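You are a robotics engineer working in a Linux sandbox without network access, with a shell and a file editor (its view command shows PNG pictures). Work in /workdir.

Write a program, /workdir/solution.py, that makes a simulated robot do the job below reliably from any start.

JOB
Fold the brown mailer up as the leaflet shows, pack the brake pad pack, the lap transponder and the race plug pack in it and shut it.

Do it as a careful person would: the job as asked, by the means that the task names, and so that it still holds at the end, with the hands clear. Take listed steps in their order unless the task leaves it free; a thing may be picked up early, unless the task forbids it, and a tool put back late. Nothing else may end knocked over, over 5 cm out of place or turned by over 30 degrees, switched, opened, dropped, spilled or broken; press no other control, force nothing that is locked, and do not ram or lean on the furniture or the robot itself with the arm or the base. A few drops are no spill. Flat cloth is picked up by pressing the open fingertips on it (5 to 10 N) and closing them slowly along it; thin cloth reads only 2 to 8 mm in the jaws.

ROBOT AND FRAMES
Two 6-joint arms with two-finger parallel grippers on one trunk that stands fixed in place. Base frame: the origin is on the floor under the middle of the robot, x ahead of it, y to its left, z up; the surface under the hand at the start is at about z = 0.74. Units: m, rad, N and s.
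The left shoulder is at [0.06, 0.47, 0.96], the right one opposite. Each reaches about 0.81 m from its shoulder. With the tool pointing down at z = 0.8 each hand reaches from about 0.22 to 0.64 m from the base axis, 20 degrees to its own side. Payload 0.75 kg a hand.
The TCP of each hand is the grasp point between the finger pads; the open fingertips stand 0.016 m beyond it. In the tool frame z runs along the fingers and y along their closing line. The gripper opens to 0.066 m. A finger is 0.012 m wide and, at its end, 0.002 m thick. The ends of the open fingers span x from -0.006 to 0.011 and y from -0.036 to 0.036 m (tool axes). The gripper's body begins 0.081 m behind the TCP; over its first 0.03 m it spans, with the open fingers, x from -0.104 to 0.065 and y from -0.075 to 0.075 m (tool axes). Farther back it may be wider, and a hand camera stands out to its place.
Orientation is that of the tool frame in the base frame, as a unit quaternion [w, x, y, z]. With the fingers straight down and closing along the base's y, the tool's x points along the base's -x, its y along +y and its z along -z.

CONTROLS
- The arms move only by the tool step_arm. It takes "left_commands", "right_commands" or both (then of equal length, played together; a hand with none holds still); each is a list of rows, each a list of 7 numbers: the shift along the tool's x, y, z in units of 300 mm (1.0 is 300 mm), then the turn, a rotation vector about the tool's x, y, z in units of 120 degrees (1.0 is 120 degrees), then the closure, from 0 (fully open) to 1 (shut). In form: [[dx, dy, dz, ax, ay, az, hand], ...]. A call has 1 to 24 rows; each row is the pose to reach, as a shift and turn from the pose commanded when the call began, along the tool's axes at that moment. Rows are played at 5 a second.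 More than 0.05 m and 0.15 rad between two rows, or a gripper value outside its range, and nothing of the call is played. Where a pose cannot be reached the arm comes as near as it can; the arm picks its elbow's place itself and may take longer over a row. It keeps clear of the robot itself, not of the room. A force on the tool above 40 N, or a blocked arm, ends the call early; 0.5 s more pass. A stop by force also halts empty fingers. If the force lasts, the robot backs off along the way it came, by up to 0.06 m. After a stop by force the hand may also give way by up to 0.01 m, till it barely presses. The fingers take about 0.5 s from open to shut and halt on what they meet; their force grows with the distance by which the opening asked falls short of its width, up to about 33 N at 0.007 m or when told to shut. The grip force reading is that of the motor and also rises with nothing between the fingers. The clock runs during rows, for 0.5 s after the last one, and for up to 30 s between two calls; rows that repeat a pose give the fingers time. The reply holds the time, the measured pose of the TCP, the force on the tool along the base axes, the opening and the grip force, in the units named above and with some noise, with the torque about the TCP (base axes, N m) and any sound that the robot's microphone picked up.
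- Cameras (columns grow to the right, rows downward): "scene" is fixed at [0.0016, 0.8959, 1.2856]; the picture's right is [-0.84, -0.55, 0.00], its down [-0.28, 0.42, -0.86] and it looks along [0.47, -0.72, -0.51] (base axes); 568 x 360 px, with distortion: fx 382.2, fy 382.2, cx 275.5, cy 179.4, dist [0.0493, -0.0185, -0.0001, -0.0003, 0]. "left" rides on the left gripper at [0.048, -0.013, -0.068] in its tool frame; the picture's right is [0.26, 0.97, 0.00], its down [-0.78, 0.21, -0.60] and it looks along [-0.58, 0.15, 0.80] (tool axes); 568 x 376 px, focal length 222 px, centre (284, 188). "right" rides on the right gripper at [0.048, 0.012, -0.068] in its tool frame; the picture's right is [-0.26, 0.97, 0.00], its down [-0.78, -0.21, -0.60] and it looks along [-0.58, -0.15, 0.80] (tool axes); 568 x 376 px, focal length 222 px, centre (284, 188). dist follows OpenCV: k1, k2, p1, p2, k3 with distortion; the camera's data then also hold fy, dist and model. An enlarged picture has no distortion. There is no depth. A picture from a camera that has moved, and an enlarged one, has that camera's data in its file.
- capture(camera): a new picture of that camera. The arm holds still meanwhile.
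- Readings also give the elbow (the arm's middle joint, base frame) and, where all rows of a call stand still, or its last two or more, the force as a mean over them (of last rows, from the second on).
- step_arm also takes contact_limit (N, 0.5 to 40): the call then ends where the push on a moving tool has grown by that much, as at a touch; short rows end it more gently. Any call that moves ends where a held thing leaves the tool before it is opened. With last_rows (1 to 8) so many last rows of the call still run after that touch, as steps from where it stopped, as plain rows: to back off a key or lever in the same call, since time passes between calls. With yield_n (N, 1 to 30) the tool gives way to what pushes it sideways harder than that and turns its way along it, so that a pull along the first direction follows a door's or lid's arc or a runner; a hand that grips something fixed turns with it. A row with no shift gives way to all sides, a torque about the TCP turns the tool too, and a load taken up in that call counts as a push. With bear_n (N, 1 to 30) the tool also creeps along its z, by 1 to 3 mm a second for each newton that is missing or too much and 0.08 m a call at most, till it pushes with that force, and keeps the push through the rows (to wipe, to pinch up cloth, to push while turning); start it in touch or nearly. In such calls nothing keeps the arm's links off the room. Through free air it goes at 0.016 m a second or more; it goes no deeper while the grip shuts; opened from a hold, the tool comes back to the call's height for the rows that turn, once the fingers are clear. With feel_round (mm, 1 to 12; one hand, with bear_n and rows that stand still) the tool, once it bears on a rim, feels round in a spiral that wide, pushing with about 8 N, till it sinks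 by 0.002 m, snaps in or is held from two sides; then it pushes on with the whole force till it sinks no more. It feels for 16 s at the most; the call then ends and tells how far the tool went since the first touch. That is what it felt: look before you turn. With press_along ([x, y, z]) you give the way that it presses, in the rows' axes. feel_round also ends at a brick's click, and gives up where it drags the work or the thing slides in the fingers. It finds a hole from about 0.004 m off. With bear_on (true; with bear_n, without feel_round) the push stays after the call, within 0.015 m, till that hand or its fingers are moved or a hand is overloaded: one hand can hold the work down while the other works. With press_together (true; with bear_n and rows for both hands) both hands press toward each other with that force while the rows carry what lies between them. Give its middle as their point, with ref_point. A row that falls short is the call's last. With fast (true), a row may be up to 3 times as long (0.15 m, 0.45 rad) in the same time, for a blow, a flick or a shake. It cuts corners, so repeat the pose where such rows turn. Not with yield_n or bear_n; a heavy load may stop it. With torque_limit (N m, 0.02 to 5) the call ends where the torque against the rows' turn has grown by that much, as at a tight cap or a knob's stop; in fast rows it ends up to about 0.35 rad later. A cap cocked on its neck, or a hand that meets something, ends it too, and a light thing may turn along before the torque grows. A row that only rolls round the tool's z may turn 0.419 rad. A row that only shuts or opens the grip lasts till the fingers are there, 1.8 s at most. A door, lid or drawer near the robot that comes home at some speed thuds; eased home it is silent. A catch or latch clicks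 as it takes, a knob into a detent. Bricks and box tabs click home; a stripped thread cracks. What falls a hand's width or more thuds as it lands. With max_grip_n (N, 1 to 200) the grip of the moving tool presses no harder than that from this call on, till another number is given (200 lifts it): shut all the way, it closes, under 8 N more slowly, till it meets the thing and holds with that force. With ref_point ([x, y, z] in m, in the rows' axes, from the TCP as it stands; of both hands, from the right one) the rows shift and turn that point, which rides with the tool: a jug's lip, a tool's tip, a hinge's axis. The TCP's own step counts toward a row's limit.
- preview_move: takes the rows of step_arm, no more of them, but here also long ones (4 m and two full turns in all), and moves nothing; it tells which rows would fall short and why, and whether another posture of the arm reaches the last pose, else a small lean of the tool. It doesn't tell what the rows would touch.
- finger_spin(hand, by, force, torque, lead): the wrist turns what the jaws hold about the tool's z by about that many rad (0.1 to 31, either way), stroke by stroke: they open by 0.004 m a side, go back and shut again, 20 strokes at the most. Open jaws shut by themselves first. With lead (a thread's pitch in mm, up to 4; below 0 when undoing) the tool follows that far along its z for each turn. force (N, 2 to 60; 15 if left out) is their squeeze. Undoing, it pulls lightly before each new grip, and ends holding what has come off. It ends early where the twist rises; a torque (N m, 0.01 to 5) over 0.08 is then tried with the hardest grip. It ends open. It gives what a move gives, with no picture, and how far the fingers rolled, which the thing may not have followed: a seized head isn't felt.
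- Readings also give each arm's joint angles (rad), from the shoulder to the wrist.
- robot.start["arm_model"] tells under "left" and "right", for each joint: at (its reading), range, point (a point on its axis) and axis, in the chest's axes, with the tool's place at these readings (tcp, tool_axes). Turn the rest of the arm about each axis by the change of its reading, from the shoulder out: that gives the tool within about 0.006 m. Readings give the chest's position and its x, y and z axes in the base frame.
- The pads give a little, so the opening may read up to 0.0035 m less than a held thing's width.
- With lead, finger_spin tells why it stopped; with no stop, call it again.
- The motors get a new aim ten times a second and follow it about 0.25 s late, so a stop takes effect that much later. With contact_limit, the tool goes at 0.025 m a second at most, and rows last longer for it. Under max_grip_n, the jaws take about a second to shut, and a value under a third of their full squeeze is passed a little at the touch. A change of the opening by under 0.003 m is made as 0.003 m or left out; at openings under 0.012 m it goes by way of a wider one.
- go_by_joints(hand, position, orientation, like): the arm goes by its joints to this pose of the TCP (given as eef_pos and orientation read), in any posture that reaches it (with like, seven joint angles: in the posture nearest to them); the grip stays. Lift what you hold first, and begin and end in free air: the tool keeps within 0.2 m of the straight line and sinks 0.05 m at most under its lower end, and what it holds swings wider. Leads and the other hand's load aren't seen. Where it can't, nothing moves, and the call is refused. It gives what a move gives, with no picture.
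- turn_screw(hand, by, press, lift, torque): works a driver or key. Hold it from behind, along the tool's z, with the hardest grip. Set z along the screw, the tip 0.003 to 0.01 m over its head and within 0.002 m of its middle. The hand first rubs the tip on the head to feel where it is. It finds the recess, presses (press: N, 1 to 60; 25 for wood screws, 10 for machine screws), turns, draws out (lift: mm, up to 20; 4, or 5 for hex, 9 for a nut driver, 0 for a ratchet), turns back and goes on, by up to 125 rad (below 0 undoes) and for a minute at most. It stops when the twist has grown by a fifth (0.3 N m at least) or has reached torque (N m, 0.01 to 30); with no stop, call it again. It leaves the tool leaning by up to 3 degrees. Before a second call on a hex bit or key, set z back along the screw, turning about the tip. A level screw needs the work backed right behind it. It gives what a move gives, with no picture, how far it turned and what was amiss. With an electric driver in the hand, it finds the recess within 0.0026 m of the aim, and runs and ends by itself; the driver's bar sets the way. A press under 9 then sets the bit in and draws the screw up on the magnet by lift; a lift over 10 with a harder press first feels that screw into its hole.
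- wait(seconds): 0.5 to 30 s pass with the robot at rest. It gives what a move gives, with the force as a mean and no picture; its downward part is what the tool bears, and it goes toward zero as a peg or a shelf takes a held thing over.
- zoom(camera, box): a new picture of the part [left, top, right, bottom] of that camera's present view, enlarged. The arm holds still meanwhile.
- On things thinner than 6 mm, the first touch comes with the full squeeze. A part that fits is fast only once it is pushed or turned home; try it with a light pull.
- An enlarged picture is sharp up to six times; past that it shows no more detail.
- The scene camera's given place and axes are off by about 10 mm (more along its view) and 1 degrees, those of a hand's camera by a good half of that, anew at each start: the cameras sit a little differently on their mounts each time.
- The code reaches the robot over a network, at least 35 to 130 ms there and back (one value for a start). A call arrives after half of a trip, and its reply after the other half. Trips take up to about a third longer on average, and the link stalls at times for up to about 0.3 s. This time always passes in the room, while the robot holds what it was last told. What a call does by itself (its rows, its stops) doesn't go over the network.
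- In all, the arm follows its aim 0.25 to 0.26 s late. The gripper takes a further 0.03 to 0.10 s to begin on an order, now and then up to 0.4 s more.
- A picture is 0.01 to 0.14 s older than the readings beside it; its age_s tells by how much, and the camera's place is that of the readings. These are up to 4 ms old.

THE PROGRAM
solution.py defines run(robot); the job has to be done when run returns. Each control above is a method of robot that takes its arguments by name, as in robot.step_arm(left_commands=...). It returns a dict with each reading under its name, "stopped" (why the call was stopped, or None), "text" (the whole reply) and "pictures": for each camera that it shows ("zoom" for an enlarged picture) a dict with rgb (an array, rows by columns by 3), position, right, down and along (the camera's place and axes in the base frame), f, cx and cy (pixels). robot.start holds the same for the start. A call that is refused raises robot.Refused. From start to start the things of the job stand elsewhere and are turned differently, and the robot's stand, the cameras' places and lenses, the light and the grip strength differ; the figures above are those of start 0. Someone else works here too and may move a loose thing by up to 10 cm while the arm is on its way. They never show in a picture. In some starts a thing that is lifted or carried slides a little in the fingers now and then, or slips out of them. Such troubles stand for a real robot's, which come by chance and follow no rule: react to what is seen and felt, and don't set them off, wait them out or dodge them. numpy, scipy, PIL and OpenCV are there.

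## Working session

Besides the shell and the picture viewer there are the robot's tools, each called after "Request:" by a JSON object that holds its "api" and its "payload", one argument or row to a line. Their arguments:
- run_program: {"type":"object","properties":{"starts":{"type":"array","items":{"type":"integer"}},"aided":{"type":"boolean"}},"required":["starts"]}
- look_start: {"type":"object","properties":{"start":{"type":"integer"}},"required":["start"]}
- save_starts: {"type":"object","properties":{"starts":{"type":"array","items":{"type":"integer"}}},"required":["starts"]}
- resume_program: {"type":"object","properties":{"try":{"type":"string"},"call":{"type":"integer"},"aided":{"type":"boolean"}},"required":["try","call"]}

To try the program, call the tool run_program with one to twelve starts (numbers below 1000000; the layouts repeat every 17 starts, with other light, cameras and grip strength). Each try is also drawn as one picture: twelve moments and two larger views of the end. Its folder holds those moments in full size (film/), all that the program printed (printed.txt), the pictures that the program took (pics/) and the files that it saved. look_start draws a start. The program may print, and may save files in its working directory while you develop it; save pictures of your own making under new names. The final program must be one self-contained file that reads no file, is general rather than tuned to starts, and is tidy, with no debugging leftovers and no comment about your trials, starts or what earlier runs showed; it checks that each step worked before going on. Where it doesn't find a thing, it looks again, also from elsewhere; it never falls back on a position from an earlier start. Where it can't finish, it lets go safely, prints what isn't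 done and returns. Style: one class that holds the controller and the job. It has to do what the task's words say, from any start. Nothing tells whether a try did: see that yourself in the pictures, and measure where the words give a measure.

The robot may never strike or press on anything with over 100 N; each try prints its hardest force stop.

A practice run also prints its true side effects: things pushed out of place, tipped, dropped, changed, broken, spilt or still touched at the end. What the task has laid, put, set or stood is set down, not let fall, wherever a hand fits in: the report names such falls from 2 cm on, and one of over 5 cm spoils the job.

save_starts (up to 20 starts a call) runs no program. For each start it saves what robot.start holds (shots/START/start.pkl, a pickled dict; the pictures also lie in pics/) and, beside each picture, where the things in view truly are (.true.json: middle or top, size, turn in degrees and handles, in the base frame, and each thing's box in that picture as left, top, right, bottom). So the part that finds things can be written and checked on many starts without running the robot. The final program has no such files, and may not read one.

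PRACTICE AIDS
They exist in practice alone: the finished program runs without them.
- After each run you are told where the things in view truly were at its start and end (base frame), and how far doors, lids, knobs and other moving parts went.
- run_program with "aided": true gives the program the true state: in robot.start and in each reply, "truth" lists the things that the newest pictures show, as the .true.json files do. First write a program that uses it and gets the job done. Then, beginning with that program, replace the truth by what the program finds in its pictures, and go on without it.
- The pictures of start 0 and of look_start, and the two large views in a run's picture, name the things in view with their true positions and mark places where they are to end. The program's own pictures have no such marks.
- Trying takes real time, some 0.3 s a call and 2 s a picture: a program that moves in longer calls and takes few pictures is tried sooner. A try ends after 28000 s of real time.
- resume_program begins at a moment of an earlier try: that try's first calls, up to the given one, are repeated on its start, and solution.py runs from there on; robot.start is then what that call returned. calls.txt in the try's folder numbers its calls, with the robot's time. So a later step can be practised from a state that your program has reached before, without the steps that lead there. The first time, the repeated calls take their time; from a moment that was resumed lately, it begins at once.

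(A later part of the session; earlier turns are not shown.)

```bash
cd /workdir && cat dev/p3_start.py dev/p4_moves.py
```

```text
    # ---------------------------------------------------------------- getting ready

    def look_round(self, poses):
        """Pictures of both hand cameras from several arm postures, and close ones of the fingers."""
        views, fingers = [], []
        for k, (x, y, z, towards, tilt, roll) in enumerate(poses):
            self.play(free=True, **{h: self.line(h, [x, -SIDE[h] * y, z], lean(SIDE[h] * towards, tilt, SIDE[h] * roll), FULL_OPEN)
                                    for h in HANDS})
            views += [self.look(h) for h in HANDS]
            if k == 2:
                fingers = [self.look(h, [164, 105, 404, 264]) for h in HANDS]
        return views + [self.look("scene")], fingers

    def survey(self, poses):
        """Finds the flat blank and calibrates the arms and cameras on it."""
        for _ in range(3):
            views, fingers = self.look_round(poses)
            before = self.belief, self.error, self.scene_error
            score, self.place = self.find_blank(views[-5:])
            fits = self.calibrate(views, fingers, keep=True)
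            print("survey %.2f" % score, " ".join("%d/%.2f" % f for f in fits))
            self.keep("survey", views)
            if score > 0.4 and sum(count > 40 and miss > 1.2 for count, miss in fits[:len(views)]) < 2:
                return views
            self.belief, self.error, self.scene_error = before
        raise Stuck("the flat mailer was not found")

    def begin(self):
        """Takes a first estimate from the pictures of the start, then looks over the whole table."""
        pictures = self.robot.start["pictures"]
        views = [self.view_of(camera, pictures[camera]) for camera in ("scene", *HANDS)]
        self.overview = views[0]
        for view in views[1:]:
            self.find_mount(view)
            self.posed(view)
        score, self.place = self.find_blank(views)
        if score > 0.4:
            self.calibrate(views, views[1:])
        for hand in sorted(HANDS, key=lambda h: -SIDE[h] * self.tip(h)[0][1]):
            self.jump(hand, [0.33, -SIDE[hand] * 0.3, 0.98], lean(0, 0))
        views = self.survey(WIDE_LOOKS)
        for name in THINGS:
            self.locate(name, views)
        self.map_table(views)

    def map_table(self, views):
        """Finds the table's rim, and how far each of its cells is from that rim or anything on it, and from the leaflet."""
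        table, paper, close = np.zeros((3, *GRID.shape[:2]))
        for view in views:
            pixels, depth = project(view, GRID)
            colour = np.nan_to_num(sample(view["image"], pixels)) * (depth > 0.05)[..., None]
            seen = self.colours(colour)[1]
            table += seen * (0.5 if view["camera"] == "scene" else 1)
            if seen.any() and view["camera"] in HANDS:
                paper += (colour.min(-1) > np.median(colour[seen][:, 1])) & (colour.min(-1) > 0.8 * colour.max(-1)) & ~seen
                close += (2 * seen - 1) * colour.any(-1) * (sample(np.float32(self.finger_mask(view)), pixels) == 0)
        free = np.uint8(table > paper)
        shapes = [placed(self.place, np.array(panel[3]) / 1000) for panel in PANELS.values()]
        for shape in shapes + [corners(*thing)[:, :2] for thing in self.things.items()]:
            cells = cv2.convexHull(np.int32(np.round((shape - GRID[0, 0, :2]) / CELL)[:, ::-1]))
            cv2.polylines(cv2.fillConvexPoly(free, cells, 1), [cells], True, 1, 2)
        free = cv2.morphologyEx(free, cv2.MORPH_CLOSE, np.ones((3, 3), np.uint8))
        _, labels, stats, _ = cv2.connectedComponentsWithStats(1 - free)
        free[stats[labels, cv2.CC_STAT_AREA] < 200] = 1
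        rim = cv2.convexHull(cv2.findNonZero(cv2.morphologyEx(np.uint8(close > 0), cv2.MORPH_OPEN, np.ones((9, 9), np.uint8))))
        self.table_rim = np.float32(GRID[rim[:, 0, 1], rim[:, 0, 0], :2])
        self.table_room = cv2.distanceTransform(free & cv2.fillConvexPoly(np.zeros_like(free), rim, 1), cv2.DIST_L2, 5) * CELL
        self.leaflet_room = cv2.distanceTransform(free | (GRID[..., 0] < 0.48), cv2.DIST_L2, 5) * CELL

    def choose_bench(self):
        """The place nearest to the bench where the flat blank is clear of the leaflet and leaves a finger room on the table in front."""
        rim = blank_edges(10.0)[0]

        def cost(place):
            on_leaflet = np.maximum(0.013 - room(self.leaflet_room, placed(place, rim)), 0).sum()
            off_table = max(0.009 - cv2.pointPolygonTest(self.table_rim, placed(place, [0, -0.113]), True), 0)
            return np.abs(place - BENCH) @ [1, 0.5, 0.12] + 30 * (on_leaflet + off_table)

        changes = product(np.arange(-2, 6) * 0.005, np.arange(-3, 4) * 0.011, np.radians(np.arange(-21, 22, 3)))
        return min((BENCH + change for change in changes), key=cost)

    def way_to(self, goal):
        """Places along which the mailer can slide to a goal, drawn back as far as the leaflet needs."""
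        rim, middle = blank_edges(10.0)[0], BLANK_MIDDLE
        if self.angles["back"] > 60:
            rim, middle = rim[np.abs(rim[:, 1]) < 0.06], np.zeros(2)
        ends = np.array([placed(self.place, middle), placed(goal, middle)])
        yaws = self.place[2] + np.linspace(0, wrap(goal[2] - self.place[2]), 30)
        direct = np.array([[*placed(np.r_[centre, yaw], -middle), yaw] for centre, yaw in zip(np.linspace(*ends, 30), yaws)])
        needed = min(0.012, *(room(self.leaflet_room, placed(place, rim)).min() - 0.001 for place in direct[[0, -1]]))
        back = next((back for back in np.arange(0, 0.06, 0.005)
                     if all(room(self.leaflet_room, placed(place - [back, 0, 0], rim)).min() >= needed for place in direct)), 0.03)
        way = np.vstack([direct[0], direct - [back, 0, 0], direct[-1]])
        length = np.r_[0, np.cumsum(np.linalg.norm(np.diff(way, axis=0) * [1, 1, 0.2], axis=1) + 1e-9)]
        steps = np.linspace(0, length[-1], int(length[-1] / 0.007) + 3)
        return np.array([np.interp(steps, length, column) for column in way.T]).T

    def press_tracks(self, way):
        """The tracks of points on the mailer that the hands can press on over the first part of a way; at need, one hand alone."""
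        points = PRESS_POINTS if self.angles["back"] < 60 else np.array([(-0.18, 0), (0.18, 0)])
        tracks = np.array([placed(place, points) for place in way])
        usable, ahead = {}, tracks[..., 0] + 0.025 * unit(np.gradient(tracks, axis=0) + 1e-9)[..., 0]
        for hand in HANDS:
            wrist = np.linalg.norm(tracks - [0, SIDE[hand] * 0.1] - SHOULDER[hand][:2], axis=2)
            clear = np.minimum(room(self.table_room, tracks), room(self.leaflet_room, tracks) - 0.04).reshape(wrist.shape)
            usable[hand] = (wrist > 0.2) & (wrist < 0.565) & (tracks[..., 0] > 0.268) & (ahead > 0.258) & (clear > 0.012)
        apart = tracks[:, :, None, 1] - tracks[:, None, :, 1]
        lasting = np.cumprod(usable["left"][:, :, None] & usable["right"][:, None] & (apart > 0.17), 0)
        worth = lasting.sum(0) + (lasting * np.minimum(apart, 0.36)).mean(0)
        left, right = np.unravel_index(worth.argmax(), worth.shape)
        count = lasting[:, left, right].sum()
        if count >= min(4, len(way)):
            return {"left": tracks[:count, left], "right": tracks[:count, right]}
        for point, hand in product(np.linalg.norm(points - BLANK_MIDDLE, axis=1).argsort(), HANDS):
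            if usable[hand][:9, point].all():
                return {hand: tracks[:9, point]}
        raise Stuck("the mailer lies out of reach")

    def lies_at(self, goal, within):
        return bool(np.all(np.abs([*(goal - self.place)[:2], wrap(goal[2] - self.place[2])]) < within))

    def slide_to(self, goal, within):
        """Slides the mailer over the table under a fingertip of each hand. It lags behind them, so this takes several goes."""
        axes = {hand: lean(SIDE[hand] * 90, 28) for hand in HANDS}
        for attempt in range(18):
            if self.lies_at(goal, np.multiply(within, max(1, attempt / 8))):
                return
            way = self.way_to(goal)
            if self.make_room(way):
                self.overlook()
                way = self.way_to(goal)
            tracks = {hand: np.c_[track, np.full(len(track), TABLE + CARD / 1000)] - self.toe(axes[hand], 0.012)
                      for hand, track in self.press_tracks(way[:30]).items()}
            for hand in set(HANDS) - set(tracks):
                self.withdraw(hand)
            self.play(free=True, **{hand: self.line(hand, tips[0] + 0.07 * UP, axes[hand], 0.012) for hand, tips in tracks.items()})
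            travel, rows = {hand: np.linalg.norm(tips[-1] - tips[0]) for hand, tips in tracks.items()}, {}
            for hand, tips in tracks.items():
                force = 5 + 9 * travel[hand] / max(travel.values())
                slide = [dict(tip=b, push=force * (0.5 * unit(b - a) - UP)) for a, b in zip(tips, tips[1:])]
                rows[hand] = self.route(hand, [dict(tip=tips[0] + 0.008 * UP), dict(tip=tips[0], speed=0.03), dict(push=-force * UP),
                                               *slide, slide[-1], dict(push=-force * UP), dict(), dict(tip=tips[-1] + 0.07 * UP, speed=0.08)])
            self.play(**rows)
            self.place = way[len(tips) - 1]
            self.overlook()
            print("slid", list(tracks), len(tips), len(way), (self.place - way[len(tips) - 1]).round(4))
        raise Stuck("the mailer could not be slid into place")

    def overlook(self):
        """Finds the mailer anew from above."""
        if self.angles["back"] > 60:
            self.park(*HANDS)
            self.observe()
            return
        views = self.look_round([(0.37, 0.16, 0.93, 50, 15, 0)])[0]
        self.place = self.find_blank(views)[1]
        self.calibrate(views)

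    # ---------------------------------------------------------------- moves on the mailer

    @staticmethod
    def until(done, step, *arguments, tries=3):
        """Repeats a step until it has worked."""
        for _ in range(tries):
            if not done():
                if _: print("AGAIN", step.__name__, *[a for a in arguments if isinstance(a, str)])
                step(*arguments)
        if not done():
            raise Stuck("the step '%s' did not work" % step.__name__.replace("_", " "))

    def spot(self, hand, u, v, w):
        """A place on the mailer with u counted towards this hand's side."""
        return self.at(SIDE[hand] * u, v, w)

    def towards(self, hand, u, v, w):
        return rz(self.place[2]) @ np.array([SIDE[hand] * u, v, w], float)

    def tool(self, hand, inward=0.0, back=0.0, spin=0.0):
        """Tool axes for fingers that slant inwards and towards the lid.

        Without spin the jaws close along v and the camera is on the hand's own side; spin turns the camera
        from there towards the front.
        """
        side = SIDE[hand]
        inward, back, spin = np.radians([inward, back, spin])
        return rz(self.place[2]) @ rx(back) @ ry(side * inward) @ rz(-side * spin) @ np.diag([side, -side, -1.0])

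    @staticmethod
    def toe(axes, gap, finger=None):
        """From the middle between the fingertips to the lowest tip: of both, or of the one that lies towards `finger`."""
        side = 0.0 if finger is None else np.sign(axes[:, 1] @ finger)
        across = side * gap / 2 if side else -np.clip(axes[2, 1] / 0.03, -1, 1) * (gap / 2 + 0.002)
        return axes @ [-0.005 * np.clip(axes[2, 0] / 0.1, -1, 1), across, 0]

    def on(self, hand, panel, point):
        """Where a point of the flat blank now is, with u counted towards this hand's side."""
        shift, axes = panel_frames(self.angles, self.base)[panel]
        return self.at(*(shift + axes @ (np.array(point, float) * [SIDE[hand], 1, 1])))

    def facing(self, hand, panel, vector):
        """A direction on the flat blank as it now lies on a panel."""
        return rz(self.place[2]) @ panel_frames(self.angles, self.base)[panel][1] @ (np.array(vector, float) * [SIDE[hand], 1, 1])

    def swing(self, hand, panel, point, angles, axes, gap, finger, push, step):
        """Rows that keep a fingertip on a point of a panel while its creases fold to these angles."""
        before, rows = dict(self.angles), []
        count = int(np.ceil(max(abs(angles[name] - before[name]) for name in angles) / step))
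        for s in np.arange(1, count + 1) / count:
            self.angles.update({name: before[name] + s * (angle - before[name]) for name, angle in angles.items()})
            rows.append((self.on(hand, panel, point) - self.toe(axes, gap, finger), axes, 1 - gap / FULL_OPEN,
                         self.facing(hand, panel, push)))
        return rows

    def against(self, hand, panel, point, axes, gap=0.0, finger=None):
        """The fingertips' place when a finger, or the shut pair, lies against a panel's outer face with its tip at `point`."""
        side = 0.0 if finger is None else np.sign(axes[:, 1] @ finger)
        s = np.linspace(0, 1, 80)[:, None]
        flanks = np.vstack([(1 - s) * [x0, sign * y0, 0] + s * [x1, sign * y1, -51] for x0, x1 in ((-5.5, -22), (4.5, 19))
                            for y0, y1 in ((0, 5), (2, 26)) for sign in ((side,) if side else (-1, 1))])
        flat = np.array([SIDE[hand] * point[0], point[1], 0]) + flanks @ axes.T @ rz(self.place[2]) @ panel_frames(self.angles, self.base)[panel][1]
        outline = cv2.convexHull(np.array(PANELS[panel][3], np.float32))
        over = [cv2.pointPolygonTest(outline, (p[0], p[1]), False) >= 0 for p in flat]
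        return self.on(hand, panel, (*point, -flat[over, 2].max())) - axes[:, 1] * side * gap / 2

    def sweep(self, hand, panel, creases, stops, finger=None, step=5.0):
        """Rows that push a panel round creases. A stop is their angles, the tip's point, the tool's slants, gap and force."""
        creases = [creases] if isinstance(creases, str) else creases
        rows, stops = [], [np.hstack(stop).astype(float) for stop in stops]
        for first, last in zip(stops[:1] + stops, stops):
            change = np.split(last - first, [-7, -5, -2])
            count = int(np.ceil(max(abs(change[0]).sum() / step, np.linalg.norm(change[1]) / 10, np.linalg.norm(change[2]) / 6,
                                    abs(change[3][0]) / 0.008, 1)))
            for *angles, u, v, inward, back, spin, gap, force in np.linspace(first, last, count + 1)[1:]:
                self.angles.update(zip(creases, angles))
                axes = self.tool(hand, inward, back, spin)
                rows.append((self.against(hand, panel, (u, v), axes, gap, finger), axes, 1 - gap / FULL_OPEN,
                             self.facing(hand, panel, (0, 0, force))))
                self.trace(rows[-1])
        return rows

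    def hold(self, hand, u, v, axes, gap, force=HOLD, height=25, w=CARD):
        """Pins the card to the table with the fingertips."""
        tip = self.spot(hand, u, v, w) - self.toe(axes, gap)
        self.play(**{hand: self.route(hand, [dict(tip=tip + UP * height / 1000, axes=axes, gap=gap), dict(tip=tip + UP * 0.006, speed=0.08),
                                             dict(tip=tip, speed=0.03)] + [dict(push=-UP * force * s) for s in (0.3, 0.6, 1, 1)])})

    def lift_off(self, hand, height=25):
        self.play(**{hand: self.route(hand, [dict(), dict(), dict(tip=self.goal[hand][0] + UP * height / 1000, speed=0.08)])})

    def braced(self, hand, rows, force=HOLD):
        """Runs the rows of one hand while the other pins the card and takes up their push."""
        other = OTHER[hand]
        brace = [(*self.goal[other], self.closure[other], -UP * force - (0 if r[3] is None else r[3] * [0.9, 0.9, 0])) for r in rows]
        self.play(**{hand: rows, other: brace})

    def come(self, hand, row, *offsets, speed=0.06):
        """Approaches the pose of a row by way of these offsets from it."""
        tip, axes, closure, _ = row
        stops = [dict(tip=tip + self.towards(hand, *offset) / 1000, axes=axes, gap=FULL_OPEN * (1 - closure)) for offset in offsets]
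        self.play(**{hand: self.route(hand, stops + [dict(tip=tip, speed=speed)])})

    def raise_edge(self, hand, panel, edge, way, axes, crease, angle, rest, force):
        """Leans a fingertip against the cut edge of a flat panel and carries that edge up by friction."""
        along, now = self.towards(hand, *way, 0), self.angles[crease]
        point = (*edge, -np.clip(self.local(self.on(hand, panel, (*edge, 0)))[2], 0, 4))
        touch = self.on(hand, panel, point) - self.toe(axes, FULL_OPEN, -along)
        clear, down = touch - along * 0.008, -6 * UP * (point[2] > -4)
        self.play(**{hand: self.route(hand, [dict(tip=clear + UP * 0.025, axes=axes, gap=FULL_OPEN), dict(tip=clear + UP * 0.005, speed=0.07)])})
        self.settle(hand)
        self.play(**{hand: self.route(hand, [dict(tip=clear, speed=0.025), dict(push=down), dict(tip=touch, speed=0.015, push=down)])})
        self.braced(hand, self.route(hand, [dict(push=along * force * s + down) for s in (0.25, 0.5, 0.75, 1, 1)]))
        shift, rows, push = (self.tip(hand)[0] - touch) * [1, 1, 0], [], np.r_[way, 0] * force
        for to, step in ((now + 0.6, 0.3), (now + 2, 0.7), (now + 5, 1.5), (angle, 2.5)):
            rows += self.swing(hand, panel, point, {crease: to}, axes, FULL_OPEN, -along, push, step)
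        self.braced(hand, [(row[0] + shift, *row[1:]) for row in rows])
        self.wait(3)
        self.say("raised", cams=(hand,))
        rows = self.swing(hand, panel, point, {crease: rest}, axes, FULL_OPEN, -along, push, 4)
        self.braced(hand, [(row[0] + shift, *row[1:3], row[3] * s) for row, s in zip(rows, np.linspace(0.8, 0, len(rows)))])
        self.move(hand, self.goal[hand][0] - self.facing(hand, panel, (*way, 0)) * 0.012, speed=0.04)

    def pinched(self, hand, panel, point, slant):
        """The row in which the fingers pinch a panel at a point, slanting in from its far outer side."""
        along = self.facing(hand, panel, (-np.sin(np.radians(slant)), -np.cos(np.radians(slant)), 0))
        across = self.facing(hand, panel, (0, 0, SIDE[hand]))
        return self.on(hand, panel, (*point, CARD / 2)), np.c_[np.cross(across, along), across, along], 1.0, None

    def take(self, grips):
        """Pinches panels; a grip is the arguments of `pinched`."""
        rows = {}
        for hand, grip in grips.items():
            tip, axes = self.pinched(hand, *grip)[:2]
            rows[hand] = self.route(hand, [dict(tip=tip - 0.052 * axes[:, 2], axes=axes, gap=0.04), dict(tip=tip, speed=0.08)]
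                                    + [dict(gap=0)] * 4)
        self.play(squeeze=200, **rows)

    def bend(self, grips, angles):
        """Turns pinched panels until the creases have these angles."""
        before, rows = dict(self.angles), {hand: [] for hand in grips}
        count = int(np.ceil(max(abs(angle - before[name]) for name, angle in angles.items()) / 5 + 0.01))
        for s in np.arange(1, count + 1) / count:
            self.angles.update({name: before[name] + s * (angle - before[name]) for name, angle in angles.items()})
            for hand, grip in grips.items():
                rows[hand].append(self.pinched(hand, *grip))
                self.trace(rows[hand][-1])
        self.play(**rows)

    def leave(self, *hands):
        """Opens pinching fingers and draws them back."""
        self.play(**{h: self.route(h, [dict(gap=0.04)] * 3 + [dict(tip=self.goal[h][0] - 0.055 * self.goal[h][1][:, 2])]) for h in hands})

    def hop(self, hand, place, slants):
        """Goes by the joints to a place beside the mailer; the spin may be more than half a turn away."""
        tip = self.spot(hand, *place)
        near = solve_joints(hand, tip, self.tool(hand, *slants[:2]), ELBOW_UP)
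        if near[4] < 0:
            near = wrap(near + [0, 0, 0, np.pi, -2 * near[4], np.pi])
        near[5] += SIDE[hand] * np.radians(slants[2])
        self.jump(hand, tip, self.tool(hand, *slants), near)

    def park(self, *hands):
        """Takes hands to their places beside the mailer, from where their cameras overlook it."""
        self.play(free=True, **{h: self.line(h, self.spot(h, *PARK[0]), self.tool(h, *PARK[1]), FULL_OPEN) for h in hands})
        for hand in self.adrift.intersection(hands):
            self.jump(hand, *self.goal[hand])
```

```bash
cd /workdir && cat dev/p5_things.py dev/p7_job.py dev/p9_dev.py
```

```text
    # ---------------------------------------------------------------- the things to pack

    @staticmethod
    def thing_colour(name, image):
        r, g, b = np.moveaxis(image + 2.0, -1, 0)
        red, blue = np.log(r / g), np.log(b / g)
        if name == BRAKE:
            return (red > 0.36) & (blue > -0.4 * red) & (r > 35)
        if name == TRANSPONDER:
            return (blue > 0.2) & (blue > -0.45 * red) & (red < -0.14) & (b > 40)
        return (abs(red - 0.1) < 0.22) & (g > 50) & ((blue < np.interp(g, [60, 110], [-0.9, -0.58])) | (blue < -0.25 - 3.5 * np.maximum(red, 0)))

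    def find_thing(self, name, view):
        """The best fit of a thing's box to its colour in a picture: how well it fills the box, and its x, y and yaw."""
        own = self.thing_colour(name, view["image"]) & ~self.finger_mask(view, 0.0)
        card, table = self.colours(view["image"])
        patches = cv2.morphologyEx(own.astype(np.uint8), cv2.MORPH_OPEN, cv2.getStructuringElement(cv2.MORPH_CROSS, (3, 3)))
        light, bridge = view["image"].max(-1), 2 * int(0.02 * view["f"] / max(view["at"][2] - TABLE, 0.08)) + 1
        _, labels, stats, middles = cv2.connectedComponentsWithStats(
            cv2.morphologyEx(patches, cv2.MORPH_CLOSE, np.ones((bridge, bridge), np.uint8)))
        best = 0.0, None
        for k in 1 + np.argsort(-stats[1:, cv2.CC_STAT_AREA])[:4]:
            x, y, _ = unproject(view, middles[k], TABLE + 0.012)
            if stats[k, cv2.CC_STAT_AREA] < 25 or not (0.15 < x < 0.9 and abs(y) < 0.8):
                continue
            blob = cv2.fillConvexPoly(np.zeros(own.shape, np.uint8), cv2.convexHull(cv2.findNonZero(np.uint8(labels == k))), 1)
            glare = light > np.median(light[own & (blob > 0)])
            row_sums = np.pad(np.select([own, blob > 0, table, glare, card], [1, 0.6, -1, 0.3, -1]) + 0.3, 1).cumsum(1)

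            def fill(place):
                inside, area = covered(row_sums, project(view, corners(name, place))[0])
                return inside - 0.3 * area, area

            first = max((np.array([x, y, yaw]) for yaw in np.radians(np.arange(0, 180, 15))), key=lambda p: fill(p)[0])
            place = minimize(lambda p: -fill(p)[0], first, method="Nelder-Mead", options=dict(
                initial_simplex=first + np.diag([0.008, 0.008, 0.2, 0])[:, :3], xatol=2e-4, fatol=0.5)).x
            inside, area = fill(place)
            best = max(best, (inside / max(area, blob.sum()), place), key=lambda fit: fit[0])
        return best

    def search(self, views):
        """Yields these pictures, then new ones from more and more places."""
        yield views
        if self.locked:
            self.hop("right", LOADING, (0, 23, -90))
            self.play(right=self.route("right", [dict(tip=self.at(0, -12, 100), gap=FULL_OPEN), dict(tip=self.at(0, -8, 72))]))
            views = [self.look("right")]
            self.withdraw("right")
            yield views
        yield [self.look(camera) for camera in ("scene", *HANDS)]
        for (x, y, tilt), hand in product(SEARCH_LOOKS, HANDS):
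            self.jump(hand, [x, -SIDE[hand] * y, 0.98], lean(0, tilt), ELBOW_UP)
            views = [self.look(hand), self.look("scene")]
            self.withdraw(hand)
            yield views

    def locate(self, name, views=()):
        """Finds a thing. Inside the box, the walls and the other things hide much of it."""
        for views in self.search(views):
            fill, place = max((self.find_thing(name, view) for view in views), key=lambda fit: fit[0], default=(0, None))
            print("   locate", name, round(fill, 2), None if place is None else place.round(3))
            if fill > 0.6 or (fill > 0.38 and self.locked and self.in_box(name, place)):
                self.things[name] = place
                return
        raise Stuck("the %s was not found" % name)

    def hand_clear(self, tip, axes, gap):
        """Whether a hand at this pose keeps off the robot's platform, the leaflet and the mailer's walls."""
        body = tip + BODY @ axes.T
        leaflet = room(self.leaflet_room, body[:, :2] - np.outer(body[:, 2] - TABLE, [0.4, 0]))
        card = self.folded(self.state())[2]
        x, y, back = ((card[card[:, 2] > TABLE + 0.01] - tip) @ axes * [1000, 1000, -1000]).T
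        touch = (back > -3) & (np.abs(y) < np.interp(back, [0, 51, 97], [gap * 500 + 3, gap * 500 + 28, 78])) \
            & (x > np.interp(back, [0, 51, 85, 92], [-8, -25, -29, -110])) & (x < np.interp(back, [0, 51, 70, 76], [7, 22, 25, 64]))
        return np.maximum(body[:, 0] - PLATFORM[0], body[:, 2] - PLATFORM[1]).min() > 0.008 and leaflet.min() > 0.01 and not touch.any()

    def in_box(self, name, place=None):
        place = self.things[name] if place is None else place
        return bool(np.all(np.abs(self.local(corners(name, place))[:, :2]) < [86, 59]))

    def grip_place(self, name, place):
        return np.r_[place[:2], TABLE + THINGS[name][2] - 0.0095]

    def grasp_pose(self, name):
        """The hand, tool axes, opening and joint angles above it with which a thing is taken across its width."""
        place, width = self.things[name], THINGS[name][1]
        tip = self.grip_place(name, place)
        tilts = [tilt for tilt in np.radians([0, 5, -5, 10, -10, 15, -15, 20, -20]) if abs(np.sin(tilt)) * width < 0.0095]
        for gap, slant, tilt, hand, yaw in product((min(width + 0.024, FULL_OPEN), width + 0.008)[int(self.in_box(name)):], (23, 12, 35), tilts,
                                                   sorted(HANDS, key=lambda h: SIDE[h] * place[1]), (place[2], place[2] + np.pi)):
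            axes = turn(rz(yaw)[:, 0] * tilt) @ lean(np.degrees(yaw), slant, 180)
            path = [self.joints_for(hand, tip + UP * height, axes, ELBOW_UP) for height in (0, 0.05, 0.1)]
            if all(q is not None and abs(q[5]) < 2.95 and 0.35 < q[4] < 2.1 and q[1] < 1.15 for q in path) \
                    and all(self.hand_clear(tip + UP * height, axes, gap) for height in (0, 0.05, 0.1)):
                return hand, axes, gap, path[-1]
        raise Stuck("the %s lies out of reach" % name)

    def pick(self, name):
        """Takes a thing up and returns the hand that holds it."""
        for _ in range(6):
            hand, axes, gap, q = self.grasp_pose(name)
            tip, hover = self.grip_place(name, self.things[name]), 0.035
            if self.locked:
                self.jump(hand, self.spot(hand, *LOADING) + 0.02 * UP, axes, q)
            if self.locked and abs(self.local(tip)[0]) < 200:
                self.move(hand, tip + 0.1 * UP)
                hover = 0.062
            else:
                self.jump(hand, tip + 0.1 * UP, axes, q)
            self.move(hand, tip + hover * UP, gap=FULL_OPEN, speed=0.08, free=True)
            self.settle(hand, 0.0015)
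            view = self.look(hand)
            fill, place = self.find_thing(name, view)
            self.keep("pick", [view])
            print("pick", name, hand, round(fill, 2), None if place is None else (place - self.things[name]).round(3))
            if fill > 0.5:
                moved, turned = place[:2] - tip[:2], wrap(2 * (place[2] - self.things[name][2])) / 2
                self.things[name] = place
                if np.linalg.norm(moved) < 0.02 and abs(turned) < 0.15 and self.grasp(hand, name, tip + [*moved, 0], rz(turned) @ axes, gap):
                    return hand
            self.withdraw(hand)
            if fill < 0.6:
                self.locate(name)
        raise Stuck("the %s could not be picked up" % name)

    def grasp(self, hand, name, tip, axes, gap):
        """Shuts the fingers lightly on a thing and lifts it a little; tells whether it is held."""
        self.play(**{hand: self.route(hand, [dict(tip=np.r_[tip[:2], self.goal[hand][0][2] - 0.005], axes=axes, gap=gap, speed=0.04),
                                             dict(), dict(), dict(tip=tip, speed=0.05)])})
        self.grip(hand, 0, squeeze=14, rows=7)
        self.move(hand, tip + 0.02 * UP, speed=0.06)
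        self.where("lifted", hand)
        if self.holds(hand, name):
            self.carried = hand, name
        else:
            self.grip(hand, gap)
        return bool(self.carried)

    def withdraw(self, hand):
        """Takes an empty hand up and to its place beside the mailer."""
        if hand in self.adrift:
            self.jump(hand, *self.tip(hand))
        tip = self.goal[hand][0]
        self.play(**{hand: self.route(hand, [dict(tip=np.r_[tip[:2], max(tip[2], TABLE + 0.105)]), dict(gap=FULL_OPEN)])})
        if not self.locked:
            self.jump(hand, [0.36, -SIDE[hand] * 0.28, 0.92], lean(SIDE[hand] * 50, 10), ELBOW_UP)
            return
        if abs(self.local(tip)[0]) < 200:
            self.move(hand, self.spot(hand, *LOADING))
        self.hop(hand, np.add(LOADING, [0, 0, 60]), PARK[1])
        self.park(hand)

    def holds(self, hand, name):
        return abs(self.reading[hand + "_gripper_width"] - THINGS[name][1]) < 0.005

    def carry(self, name, set_down, *arguments):
        """Picks a thing up and has it set down; if it slips on the way, it is looked for and taken up again."""
        for _ in range(5):
            hand = self.pick(name)
            try:
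                views = [set_down(hand, name, *arguments)]
            except Slipped:
                print("SLIPPED", name, self.robot.n, self.local(self.tip(hand)[0]).round(0))
                self.carried, views = None, []
                self.wait(1)
            else:
                self.withdraw(hand)
                self.locate(name, views)
                return
            self.jump(hand, *self.tip(hand))
            self.move(hand, np.r_[self.goal[hand][0][:2], TABLE + 0.105])
            self.grip(hand, FULL_OPEN)
            views = [self.look(hand)]
            self.withdraw(hand)
            self.locate(name, views)
        raise Stuck("the %s slipped again and again" % name)

    def release(self, hand, gap):
        self.carried = None
        self.grip(hand, gap, rows=4)

    def make_room(self, way):
        """Sets aside the things that lie where the mailer is to slide or be folded; tells whether there were any."""
        rim = blank_edges(10.0)[0] * 1.07
        swept = np.vstack([placed(place, rim) for place in way[1:]] + [placed(place, WORK_AREA) for place in (way[-1], BENCH)])
        area = cv2.convexHull(np.float32(swept))
        for count in range(8):
            names = [name for name, place in self.things.items() if overlap(area, name, place) > -0.002]
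            if not names:
                return count > 0
            self.carry(max(names, key=lambda name: abs(self.things[name][1])), self.set_aside, area)
        raise Stuck("the things could not be set aside")

    def set_aside(self, hand, name, area):
        """Sets a carried thing down on the nearest free spot outside an area, and looks at it there."""
        here = self.things[name]
        spots = [np.array([x, -SIDE[hand] * y, yaw]) for x in np.arange(0.27, 0.56, 0.02) for y in np.arange(0.26, 0.6, 0.02)
                 for yaw in here[2] + np.radians([0, 40, -40, 80])]
        spots = (spot for spot in sorted(spots, key=lambda spot: np.linalg.norm((spot - here) * [1, 1, 0.05]))
                 if overlap(area, name, spot) < -0.02 and room(self.table_room, corners(name, spot)[:, :2]).min() > 0.03
                 and all(np.linalg.norm((spot - place)[:2]) > 0.11 for other, place in self.things.items() if other != name))
        for spot in spots:
            tip, axes = self.grip_place(name, spot), rz(spot[2] - here[2]) @ self.level(hand)
            rows = self.route(hand, [dict(tip=self.goal[hand][0] + 0.015 * UP), dict(tip=tip + 0.035 * UP, axes=axes, speed=0.1),
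                                     dict(tip=tip + 0.008 * UP, speed=0.06), dict(tip=tip - 0.001 * UP, speed=0.02)])
            if self.hand_clear(tip, axes, FULL_OPEN) and self.reachable(hand, rows + self.line(hand, tip + 0.1 * UP, start=rows[-1])):
                print("aside", name, spot.round(3))
                self.play(**{hand: rows})
                self.release(hand, THINGS[name][1] + 0.022)
                self.play(**{hand: self.route(hand, [dict(tip=tip + 0.03 * UP), dict(tip=tip + 0.095 * UP, gap=FULL_OPEN)])})
                return self.look(hand)
        raise Stuck("there is no room for the %s" % name)

    def level(self, hand):
        """The hand's axes, rolled about the carried thing's length so that the jaws close level."""
        axes = self.goal[hand][1]
        return turn(unit(np.cross(UP, axes[:, 1])) * np.arcsin(axes[2, 1])) @ axes

    def reachable(self, hand, rows):
        q = self.joints(hand)
        for tip, axes, *_ in rows:
            q = self.joints_for(hand, tip, axes, q)
            if q is None or abs(q[4]) < 0.3 or abs(q[5]) >= ROLL_STOP:
                return False
        return True

    def shift_in_hand(self, hand, name, level):
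        """How far a carried thing's middle lies along its length from the fingertips, in millimetres."""
        view = self.look(hand)
        self.keep("held", [view])
        (tcp, tool), tip = view["tool"], self.grip_place(name, BENCH)
        rest, change = tip - level @ TIP, level @ tool.T
        fill, place = self.find_thing(name, dict(view, at=rest + change @ (view["at"] - tcp), axes=change @ view["axes"], tool=(rest, level)))
        print("   in hand %.2f" % fill, None if place is None else (place - BENCH).round(3))
        shift = (place[:2] - tip[:2]) @ self.towards(hand, 0, 1000, 0)[:2] if fill > 0.5 else 0.0
        return shift - np.clip(shift, -2, 2)

    def put_in(self, hand, name):
        """Sets a carried thing down on the floor of the box; beside a side wall it is tipped a little, so that the fingers fit."""
        (u, slant), (_, width, height) = LAYOUT[name], 1000 * np.array(THINGS[name])
        slants = (0, np.degrees(np.arccos(-self.level(hand)[2, 2])), -90)
        self.move(hand, self.goal[hand][0] + 0.07 * UP)
        if abs(self.local(self.goal[hand][0])[0]) < 200:
            self.move(hand, self.spot(hand, *LOADING))
        self.hop(hand, LOADING, slants)
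        tipped, edge, level = ry(np.radians(-slant)), np.array([np.sign(slant) * width / 2, 0, 0]), self.tool(hand, *slants)
        axes = self.frame()[1] @ tipped @ self.frame()[1].T @ level
        u, _, w = [u, 0, CARD] - edge + tipped @ (edge + [0, 0, height - 10.5])
        self.play(free=True, **{hand: self.route(hand, [dict(tip=self.spot(hand, 150, -25, 100)), dict(tip=self.at(u - 0.6 * slant, -3, 95), axes=axes)])})
        self.settle(hand)
        v = np.clip(3.5 - self.shift_in_hand(hand, name, level), -8, 15)
        self.play(**{hand: self.route(hand, [dict(tip=self.at(u - 0.5 * slant, v - 3, 80), speed=0.05), dict(tip=self.at(u - 0.1 * slant, v - 2, w + 14), speed=0.08),
                                             dict(tip=self.at(u, v, w + 6), speed=0.03), dict(tip=self.at(u, v, w), speed=0.02)])})
        self.where("down", hand)
        self.release(hand, (width + 7) / 1000)
        self.play(**{hand: self.route(hand, [dict(tip=self.goal[hand][0] - 0.025 * axes[:, 2], speed=0.05),
                                             dict(tip=self.at(0, -8, 72), axes=level), dict(gap=FULL_OPEN), dict(), dict()])})
        self.packed(name, hand)
        return self.look(hand)

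    def pack(self, name):
        self.until(lambda: self.in_box(name), self.carry, name, self.put_in)
        self.observe()

    # ---------------------------------------------------------------- the job

    def lay_out(self):
        """Slides the blank to where both hands can work on it, clears that place and calibrates closely there."""
        self.begin()
        bench, within = self.choose_bench(), np.array([0.003, 0.008, 0.035])
        for _ in range(3):
            self.slide_to(bench, within)
            self.make_room([self.place])
            self.survey(CLOSE_LOOKS)
            self.set_gauge(); print("place", self.place - BENCH, {k[:5]: v.round(3) for k, v in self.things.items()}); self.say("ready")
            if self.lies_at(bench, 2.5 * within):
                return
        raise Stuck("the blank did not stay in its place")

    def fold_walls(self):
        hand = "right" if placed(self.place, [0, 0.2])[1] > -0.015 else "left"
        self.until(lambda: self.angles["front"] > 78, self.fold_front, hand)
        self.until(lambda: self.angles["back"] > 76, self.fold_back, OTHER[hand])
        self.slide_to(BENCH + [0.002, 0, 0], (0.0065, 0.015, 0.05))

    def fold_all_ears(self):
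        for hand in HANDS[::-1]:
            self.fold_ears(hand)

    def fold_sides(self):
        for hand in HANDS[::-1]:
            self.fold_side(hand)
            self.centre_box(hand)

    def let_go(self):
        """Puts back what is carried, opens the fingers and draws the hands back."""
        if self.carried:
            hand, name = self.carried
            with suppress(Stuck, Slipped, self.robot.Refused):
                _, axes, gap, q = self.grasp_pose(name)
                tip = self.grip_place(name, self.things[name])
                self.jump(hand, *self.tip(hand))
                self.move(hand, np.r_[self.goal[hand][0][:2], TABLE + 0.105])
                self.jump(hand, tip + 0.1 * UP, axes, q)
                self.move(hand, tip, speed=0.05)
        for hand in HANDS:
            closure = max(1 - (self.reading[hand + "_gripper_width"] + 0.015) / FULL_OPEN, 0.0)
            up = self.tip(hand)[1][2] - UP
            with suppress(self.robot.Refused):
                self.robot.step_arm(**{hand + "_commands": [[*map(float, up * s), 0, 0, 0, closure] for s in np.clip(np.arange(-3, 7) * 0.03, 0, 1)]})

    def work(self):
        """Does the steps in their order; where one cannot be finished, lets go and tells what is left."""
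        steps = [("laying the blank out", self.lay_out), ("the front and back walls", self.fold_walls), ("the ears", self.fold_all_ears),
                 ("the side walls", self.fold_sides), *(("packing the " + name, partial(self.pack, name)) for name in THINGS),
                 ("the lid's wings", self.fold_wings), ("shutting the lid", self.shut)]
        for number, (_, step) in list(enumerate(steps))[self.__dict__.get("first", 0):]:
            try:
                self.first = number
                step()
            except (Stuck, self.robot.Refused) as reason:
                import traceback; print(traceback.format_exc())
                self.let_go()
                print("Stopped: %s. Not done: %s." % (reason, "; ".join(name for name, _ in steps[number:])))
                return
        print("The mailer is folded, packed and shut.")
    # dev helpers
    def trouble(self, text):
        print("TROUBLE #%d" % self.robot.n, " | ".join(l for l in text.split("\n") if not l.startswith(("left_", "right_", "chest", "left joints", "right joints"))))
    def truth(self, reply=None):
        reply = self.seen if reply is None else reply
        return {t["name"].replace("brown mailer ", ""): t for t in reply.get("truth") or []}
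    @staticmethod
    def ab(n):
        n = n.replace(" wall", "").replace("lid wing", "wing").replace(" flap", "")
        return "".join(w[0] for w in n.split()).upper() if " " in n else n
    def hands_text(self):
        return " ".join("%s %s/%s" % (h[0], self.local(self.tip(h)[0]).round(0), (self.local(self.tip(h)[0]) - self.local(self.goal[h][0])).round(1)) for h in HANDS if self.tip(h)[0][2] < .9 or np.linalg.norm(self.tip(h)[0] - self.goal[h][0]) > .005)
    def say(self, label="", cams=("left",)):
        if not VERBOSE:
            self.dump(); print("[%s t=%.0f #%d]" % (label, self.reading["time"], self.robot.n), self.hands_text()); return {}
        d = {}; V = []
        for c in cams:
            V.append(self.look(c)); d.update(self.truth())
        s = " ".join("%s=%.1f" % (self.ab(n), t["now"]) for n, t in sorted(d.items()) if "now" in t and abs(t["now"] - self.__dict__.setdefault("told", {}).get(n, 0)) > .6 and not self.told.update({n: t["now"]}))
        m = d.get("brown mailer")
        if m: s += " | M %s %s t%s" % (self.local(np.array(m["centre"])).round(0), round(m["yaw"] - np.degrees(self.place[2]), 1), m["tilt"])
        self.dump()
        print("[%s t=%.0f #%d]" % (label, self.reading["time"], self.robot.n), s, "|", self.hands_text())
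        return d
    def report(self, creases, views, x, sd, q):
        d = {}
        for r in self.replies: d.update(self.truth(r))
        T = {self.ab(n): t["now"] for n, t in d.items() if "now" in t}; self.__dict__.setdefault("told", {}).update({n: t["now"] for n, t in d.items() if "now" in t})
        self.keep("obs:" + ",".join(creases), views, d)
        s = " ".join("%s=%.0f%s" % (self.ab(n), a, "(%.0f)" % T[self.ab(n)] if abs(T.get(self.ab(n), a) - a) > 2 else "") for n, a in zip(PANELS, x[3:])
                     if n in creases or abs(a - self.angles[n]) > 3 or (abs(T.get(self.ab(n), a) - a) > 5 and n not in self.locked))
        m, c = d.get("brown mailer"), self.folded(x)
        e = np.r_[((c[0][0] + c[1][0] @ [0, 0, .0014])[:2] - m["centre"][:2] - self.gauge[:2]) * 1000, np.degrees(wrap(x[2] - self.gauge[2] - np.radians(m["yaw"])))] if m else np.zeros(3)
        print("[obs t=%.0f #%d] q%.2f moved %s%s" % (self.reading["time"], self.robot.n, q, ((x[:3] - self.place) * [1000, 1000, 57.3]).round(0), " ERR%s" % e.round(1) if abs(e).max() > 1.8 else ""), s, "|", self.hands_text())
        before = self.place, self.angles; self.place, self.angles = x[:3], dict(zip(PANELS, x[3:])); self.dump(); self.place, self.angles = before
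    def packed(self, name, hand):
        self.keep("packed " + name, [self.look(hand)]); d = self.truth()
        print("    packed", *["%s %s %.0f t%s;" % (n[:5], self.local(np.array(d[n]["centre"]) + [*self.gauge[:2], 0]).round(0), d[n]["yaw"] - np.degrees(self.place[2]), d[n]["tilt"]) for n in THINGS if n in d and abs(d[n]["centre"][1]) < .15])
    def trace(self, row): pass
    def set_gauge(self):
        m = self.truth().get("brown mailer"); self.gauge = self.place - np.r_[m["centre"][:2], np.radians(m["yaw"])] if m else np.zeros(3)
    def keep(self, label, views, truth=None):
        import pickle
        V = [{k: cv2.imencode(".jpg", np.clip(x, 0, 255).round().astype("u1"), [1, 97, cv2.IMWRITE_JPEG_SAMPLING_FACTOR, cv2.IMWRITE_JPEG_SAMPLING_FACTOR_444])[1] if k == "image" else x for k, x in v.items() if k not in ("hidden", "tone", "card", "region", "edges")} for v in views]
        pickle.dump(dict(label=label, views=V, truth=truth or self.truth(), place=self.place, angles=dict(self.angles), base=self.base, gauge=self.__dict__.get("gauge"), locked=set(self.locked),
                         hands={h: (*self.tip(h), self.reading[h + "_gripper_width"]) for h in HANDS}), open("o%03d.pkl" % self.robot.n, "wb"))
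    def where(self, label, *hands):
        print("  ", label, "#%d" % self.robot.n, " ".join("%s %s/%s g%.1f F%s" % (h[0], self.local(self.tip(h)[0]).round(1), (self.local(self.tip(h)[0]) - self.local(self.goal[h][0])).round(1), self.reading[h + "_gripper_width"] * 1000, (np.array(self.reading[h + "_force"]) @ rz(self.place[2])).round(0)) for h in hands), *[k for k in self.reading if not k.startswith(("left", "right", "chest", "time", "stopped", "text", "pictures", "truth"))])
    def dump(self, name=None):
        import pickle, zlib
        d = {k: v for k, v in self.__dict__.items() if k not in ("robot", "seen", "views", "replies", "send")}
        d["calls"] = self.robot.n; d["reading"] = {k: v for k, v in self.reading.items() if k != "pictures"}
        d["overview"] = dict(self.overview, image=np.zeros(self.overview["image"].shape, "u1"))
        open("s%d.pkl" % self.robot.n, "wb").write(zlib.compress(pickle.dumps(d)))

VERBOSE = False
_print = print
def print(*a, **k):
    if __name__ == "__main__" and not globals().get("LOG"): return _print(*a, **k)
    with open("log.txt", "a") as f: _print(*a, **{**k, "file": f})
    if a and str(a[0]).startswith(("Stopped", "The mailer", "TROUBLE", "SLIPPED", "AGAIN")): _print(*[str(x)[:230] for x in a])
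class Counting:
    def __init__(self, robot, n=0):
        self.r, self.n, self.start, self.Refused = robot, n, robot.start, robot.Refused
    def __getattr__(self, name):
        def call(**kw):
            self.n += 1
            return getattr(self.r, name)(**kw)
        return call
np.set_printoptions(precision=4, suppress=True, linewidth=200)
```

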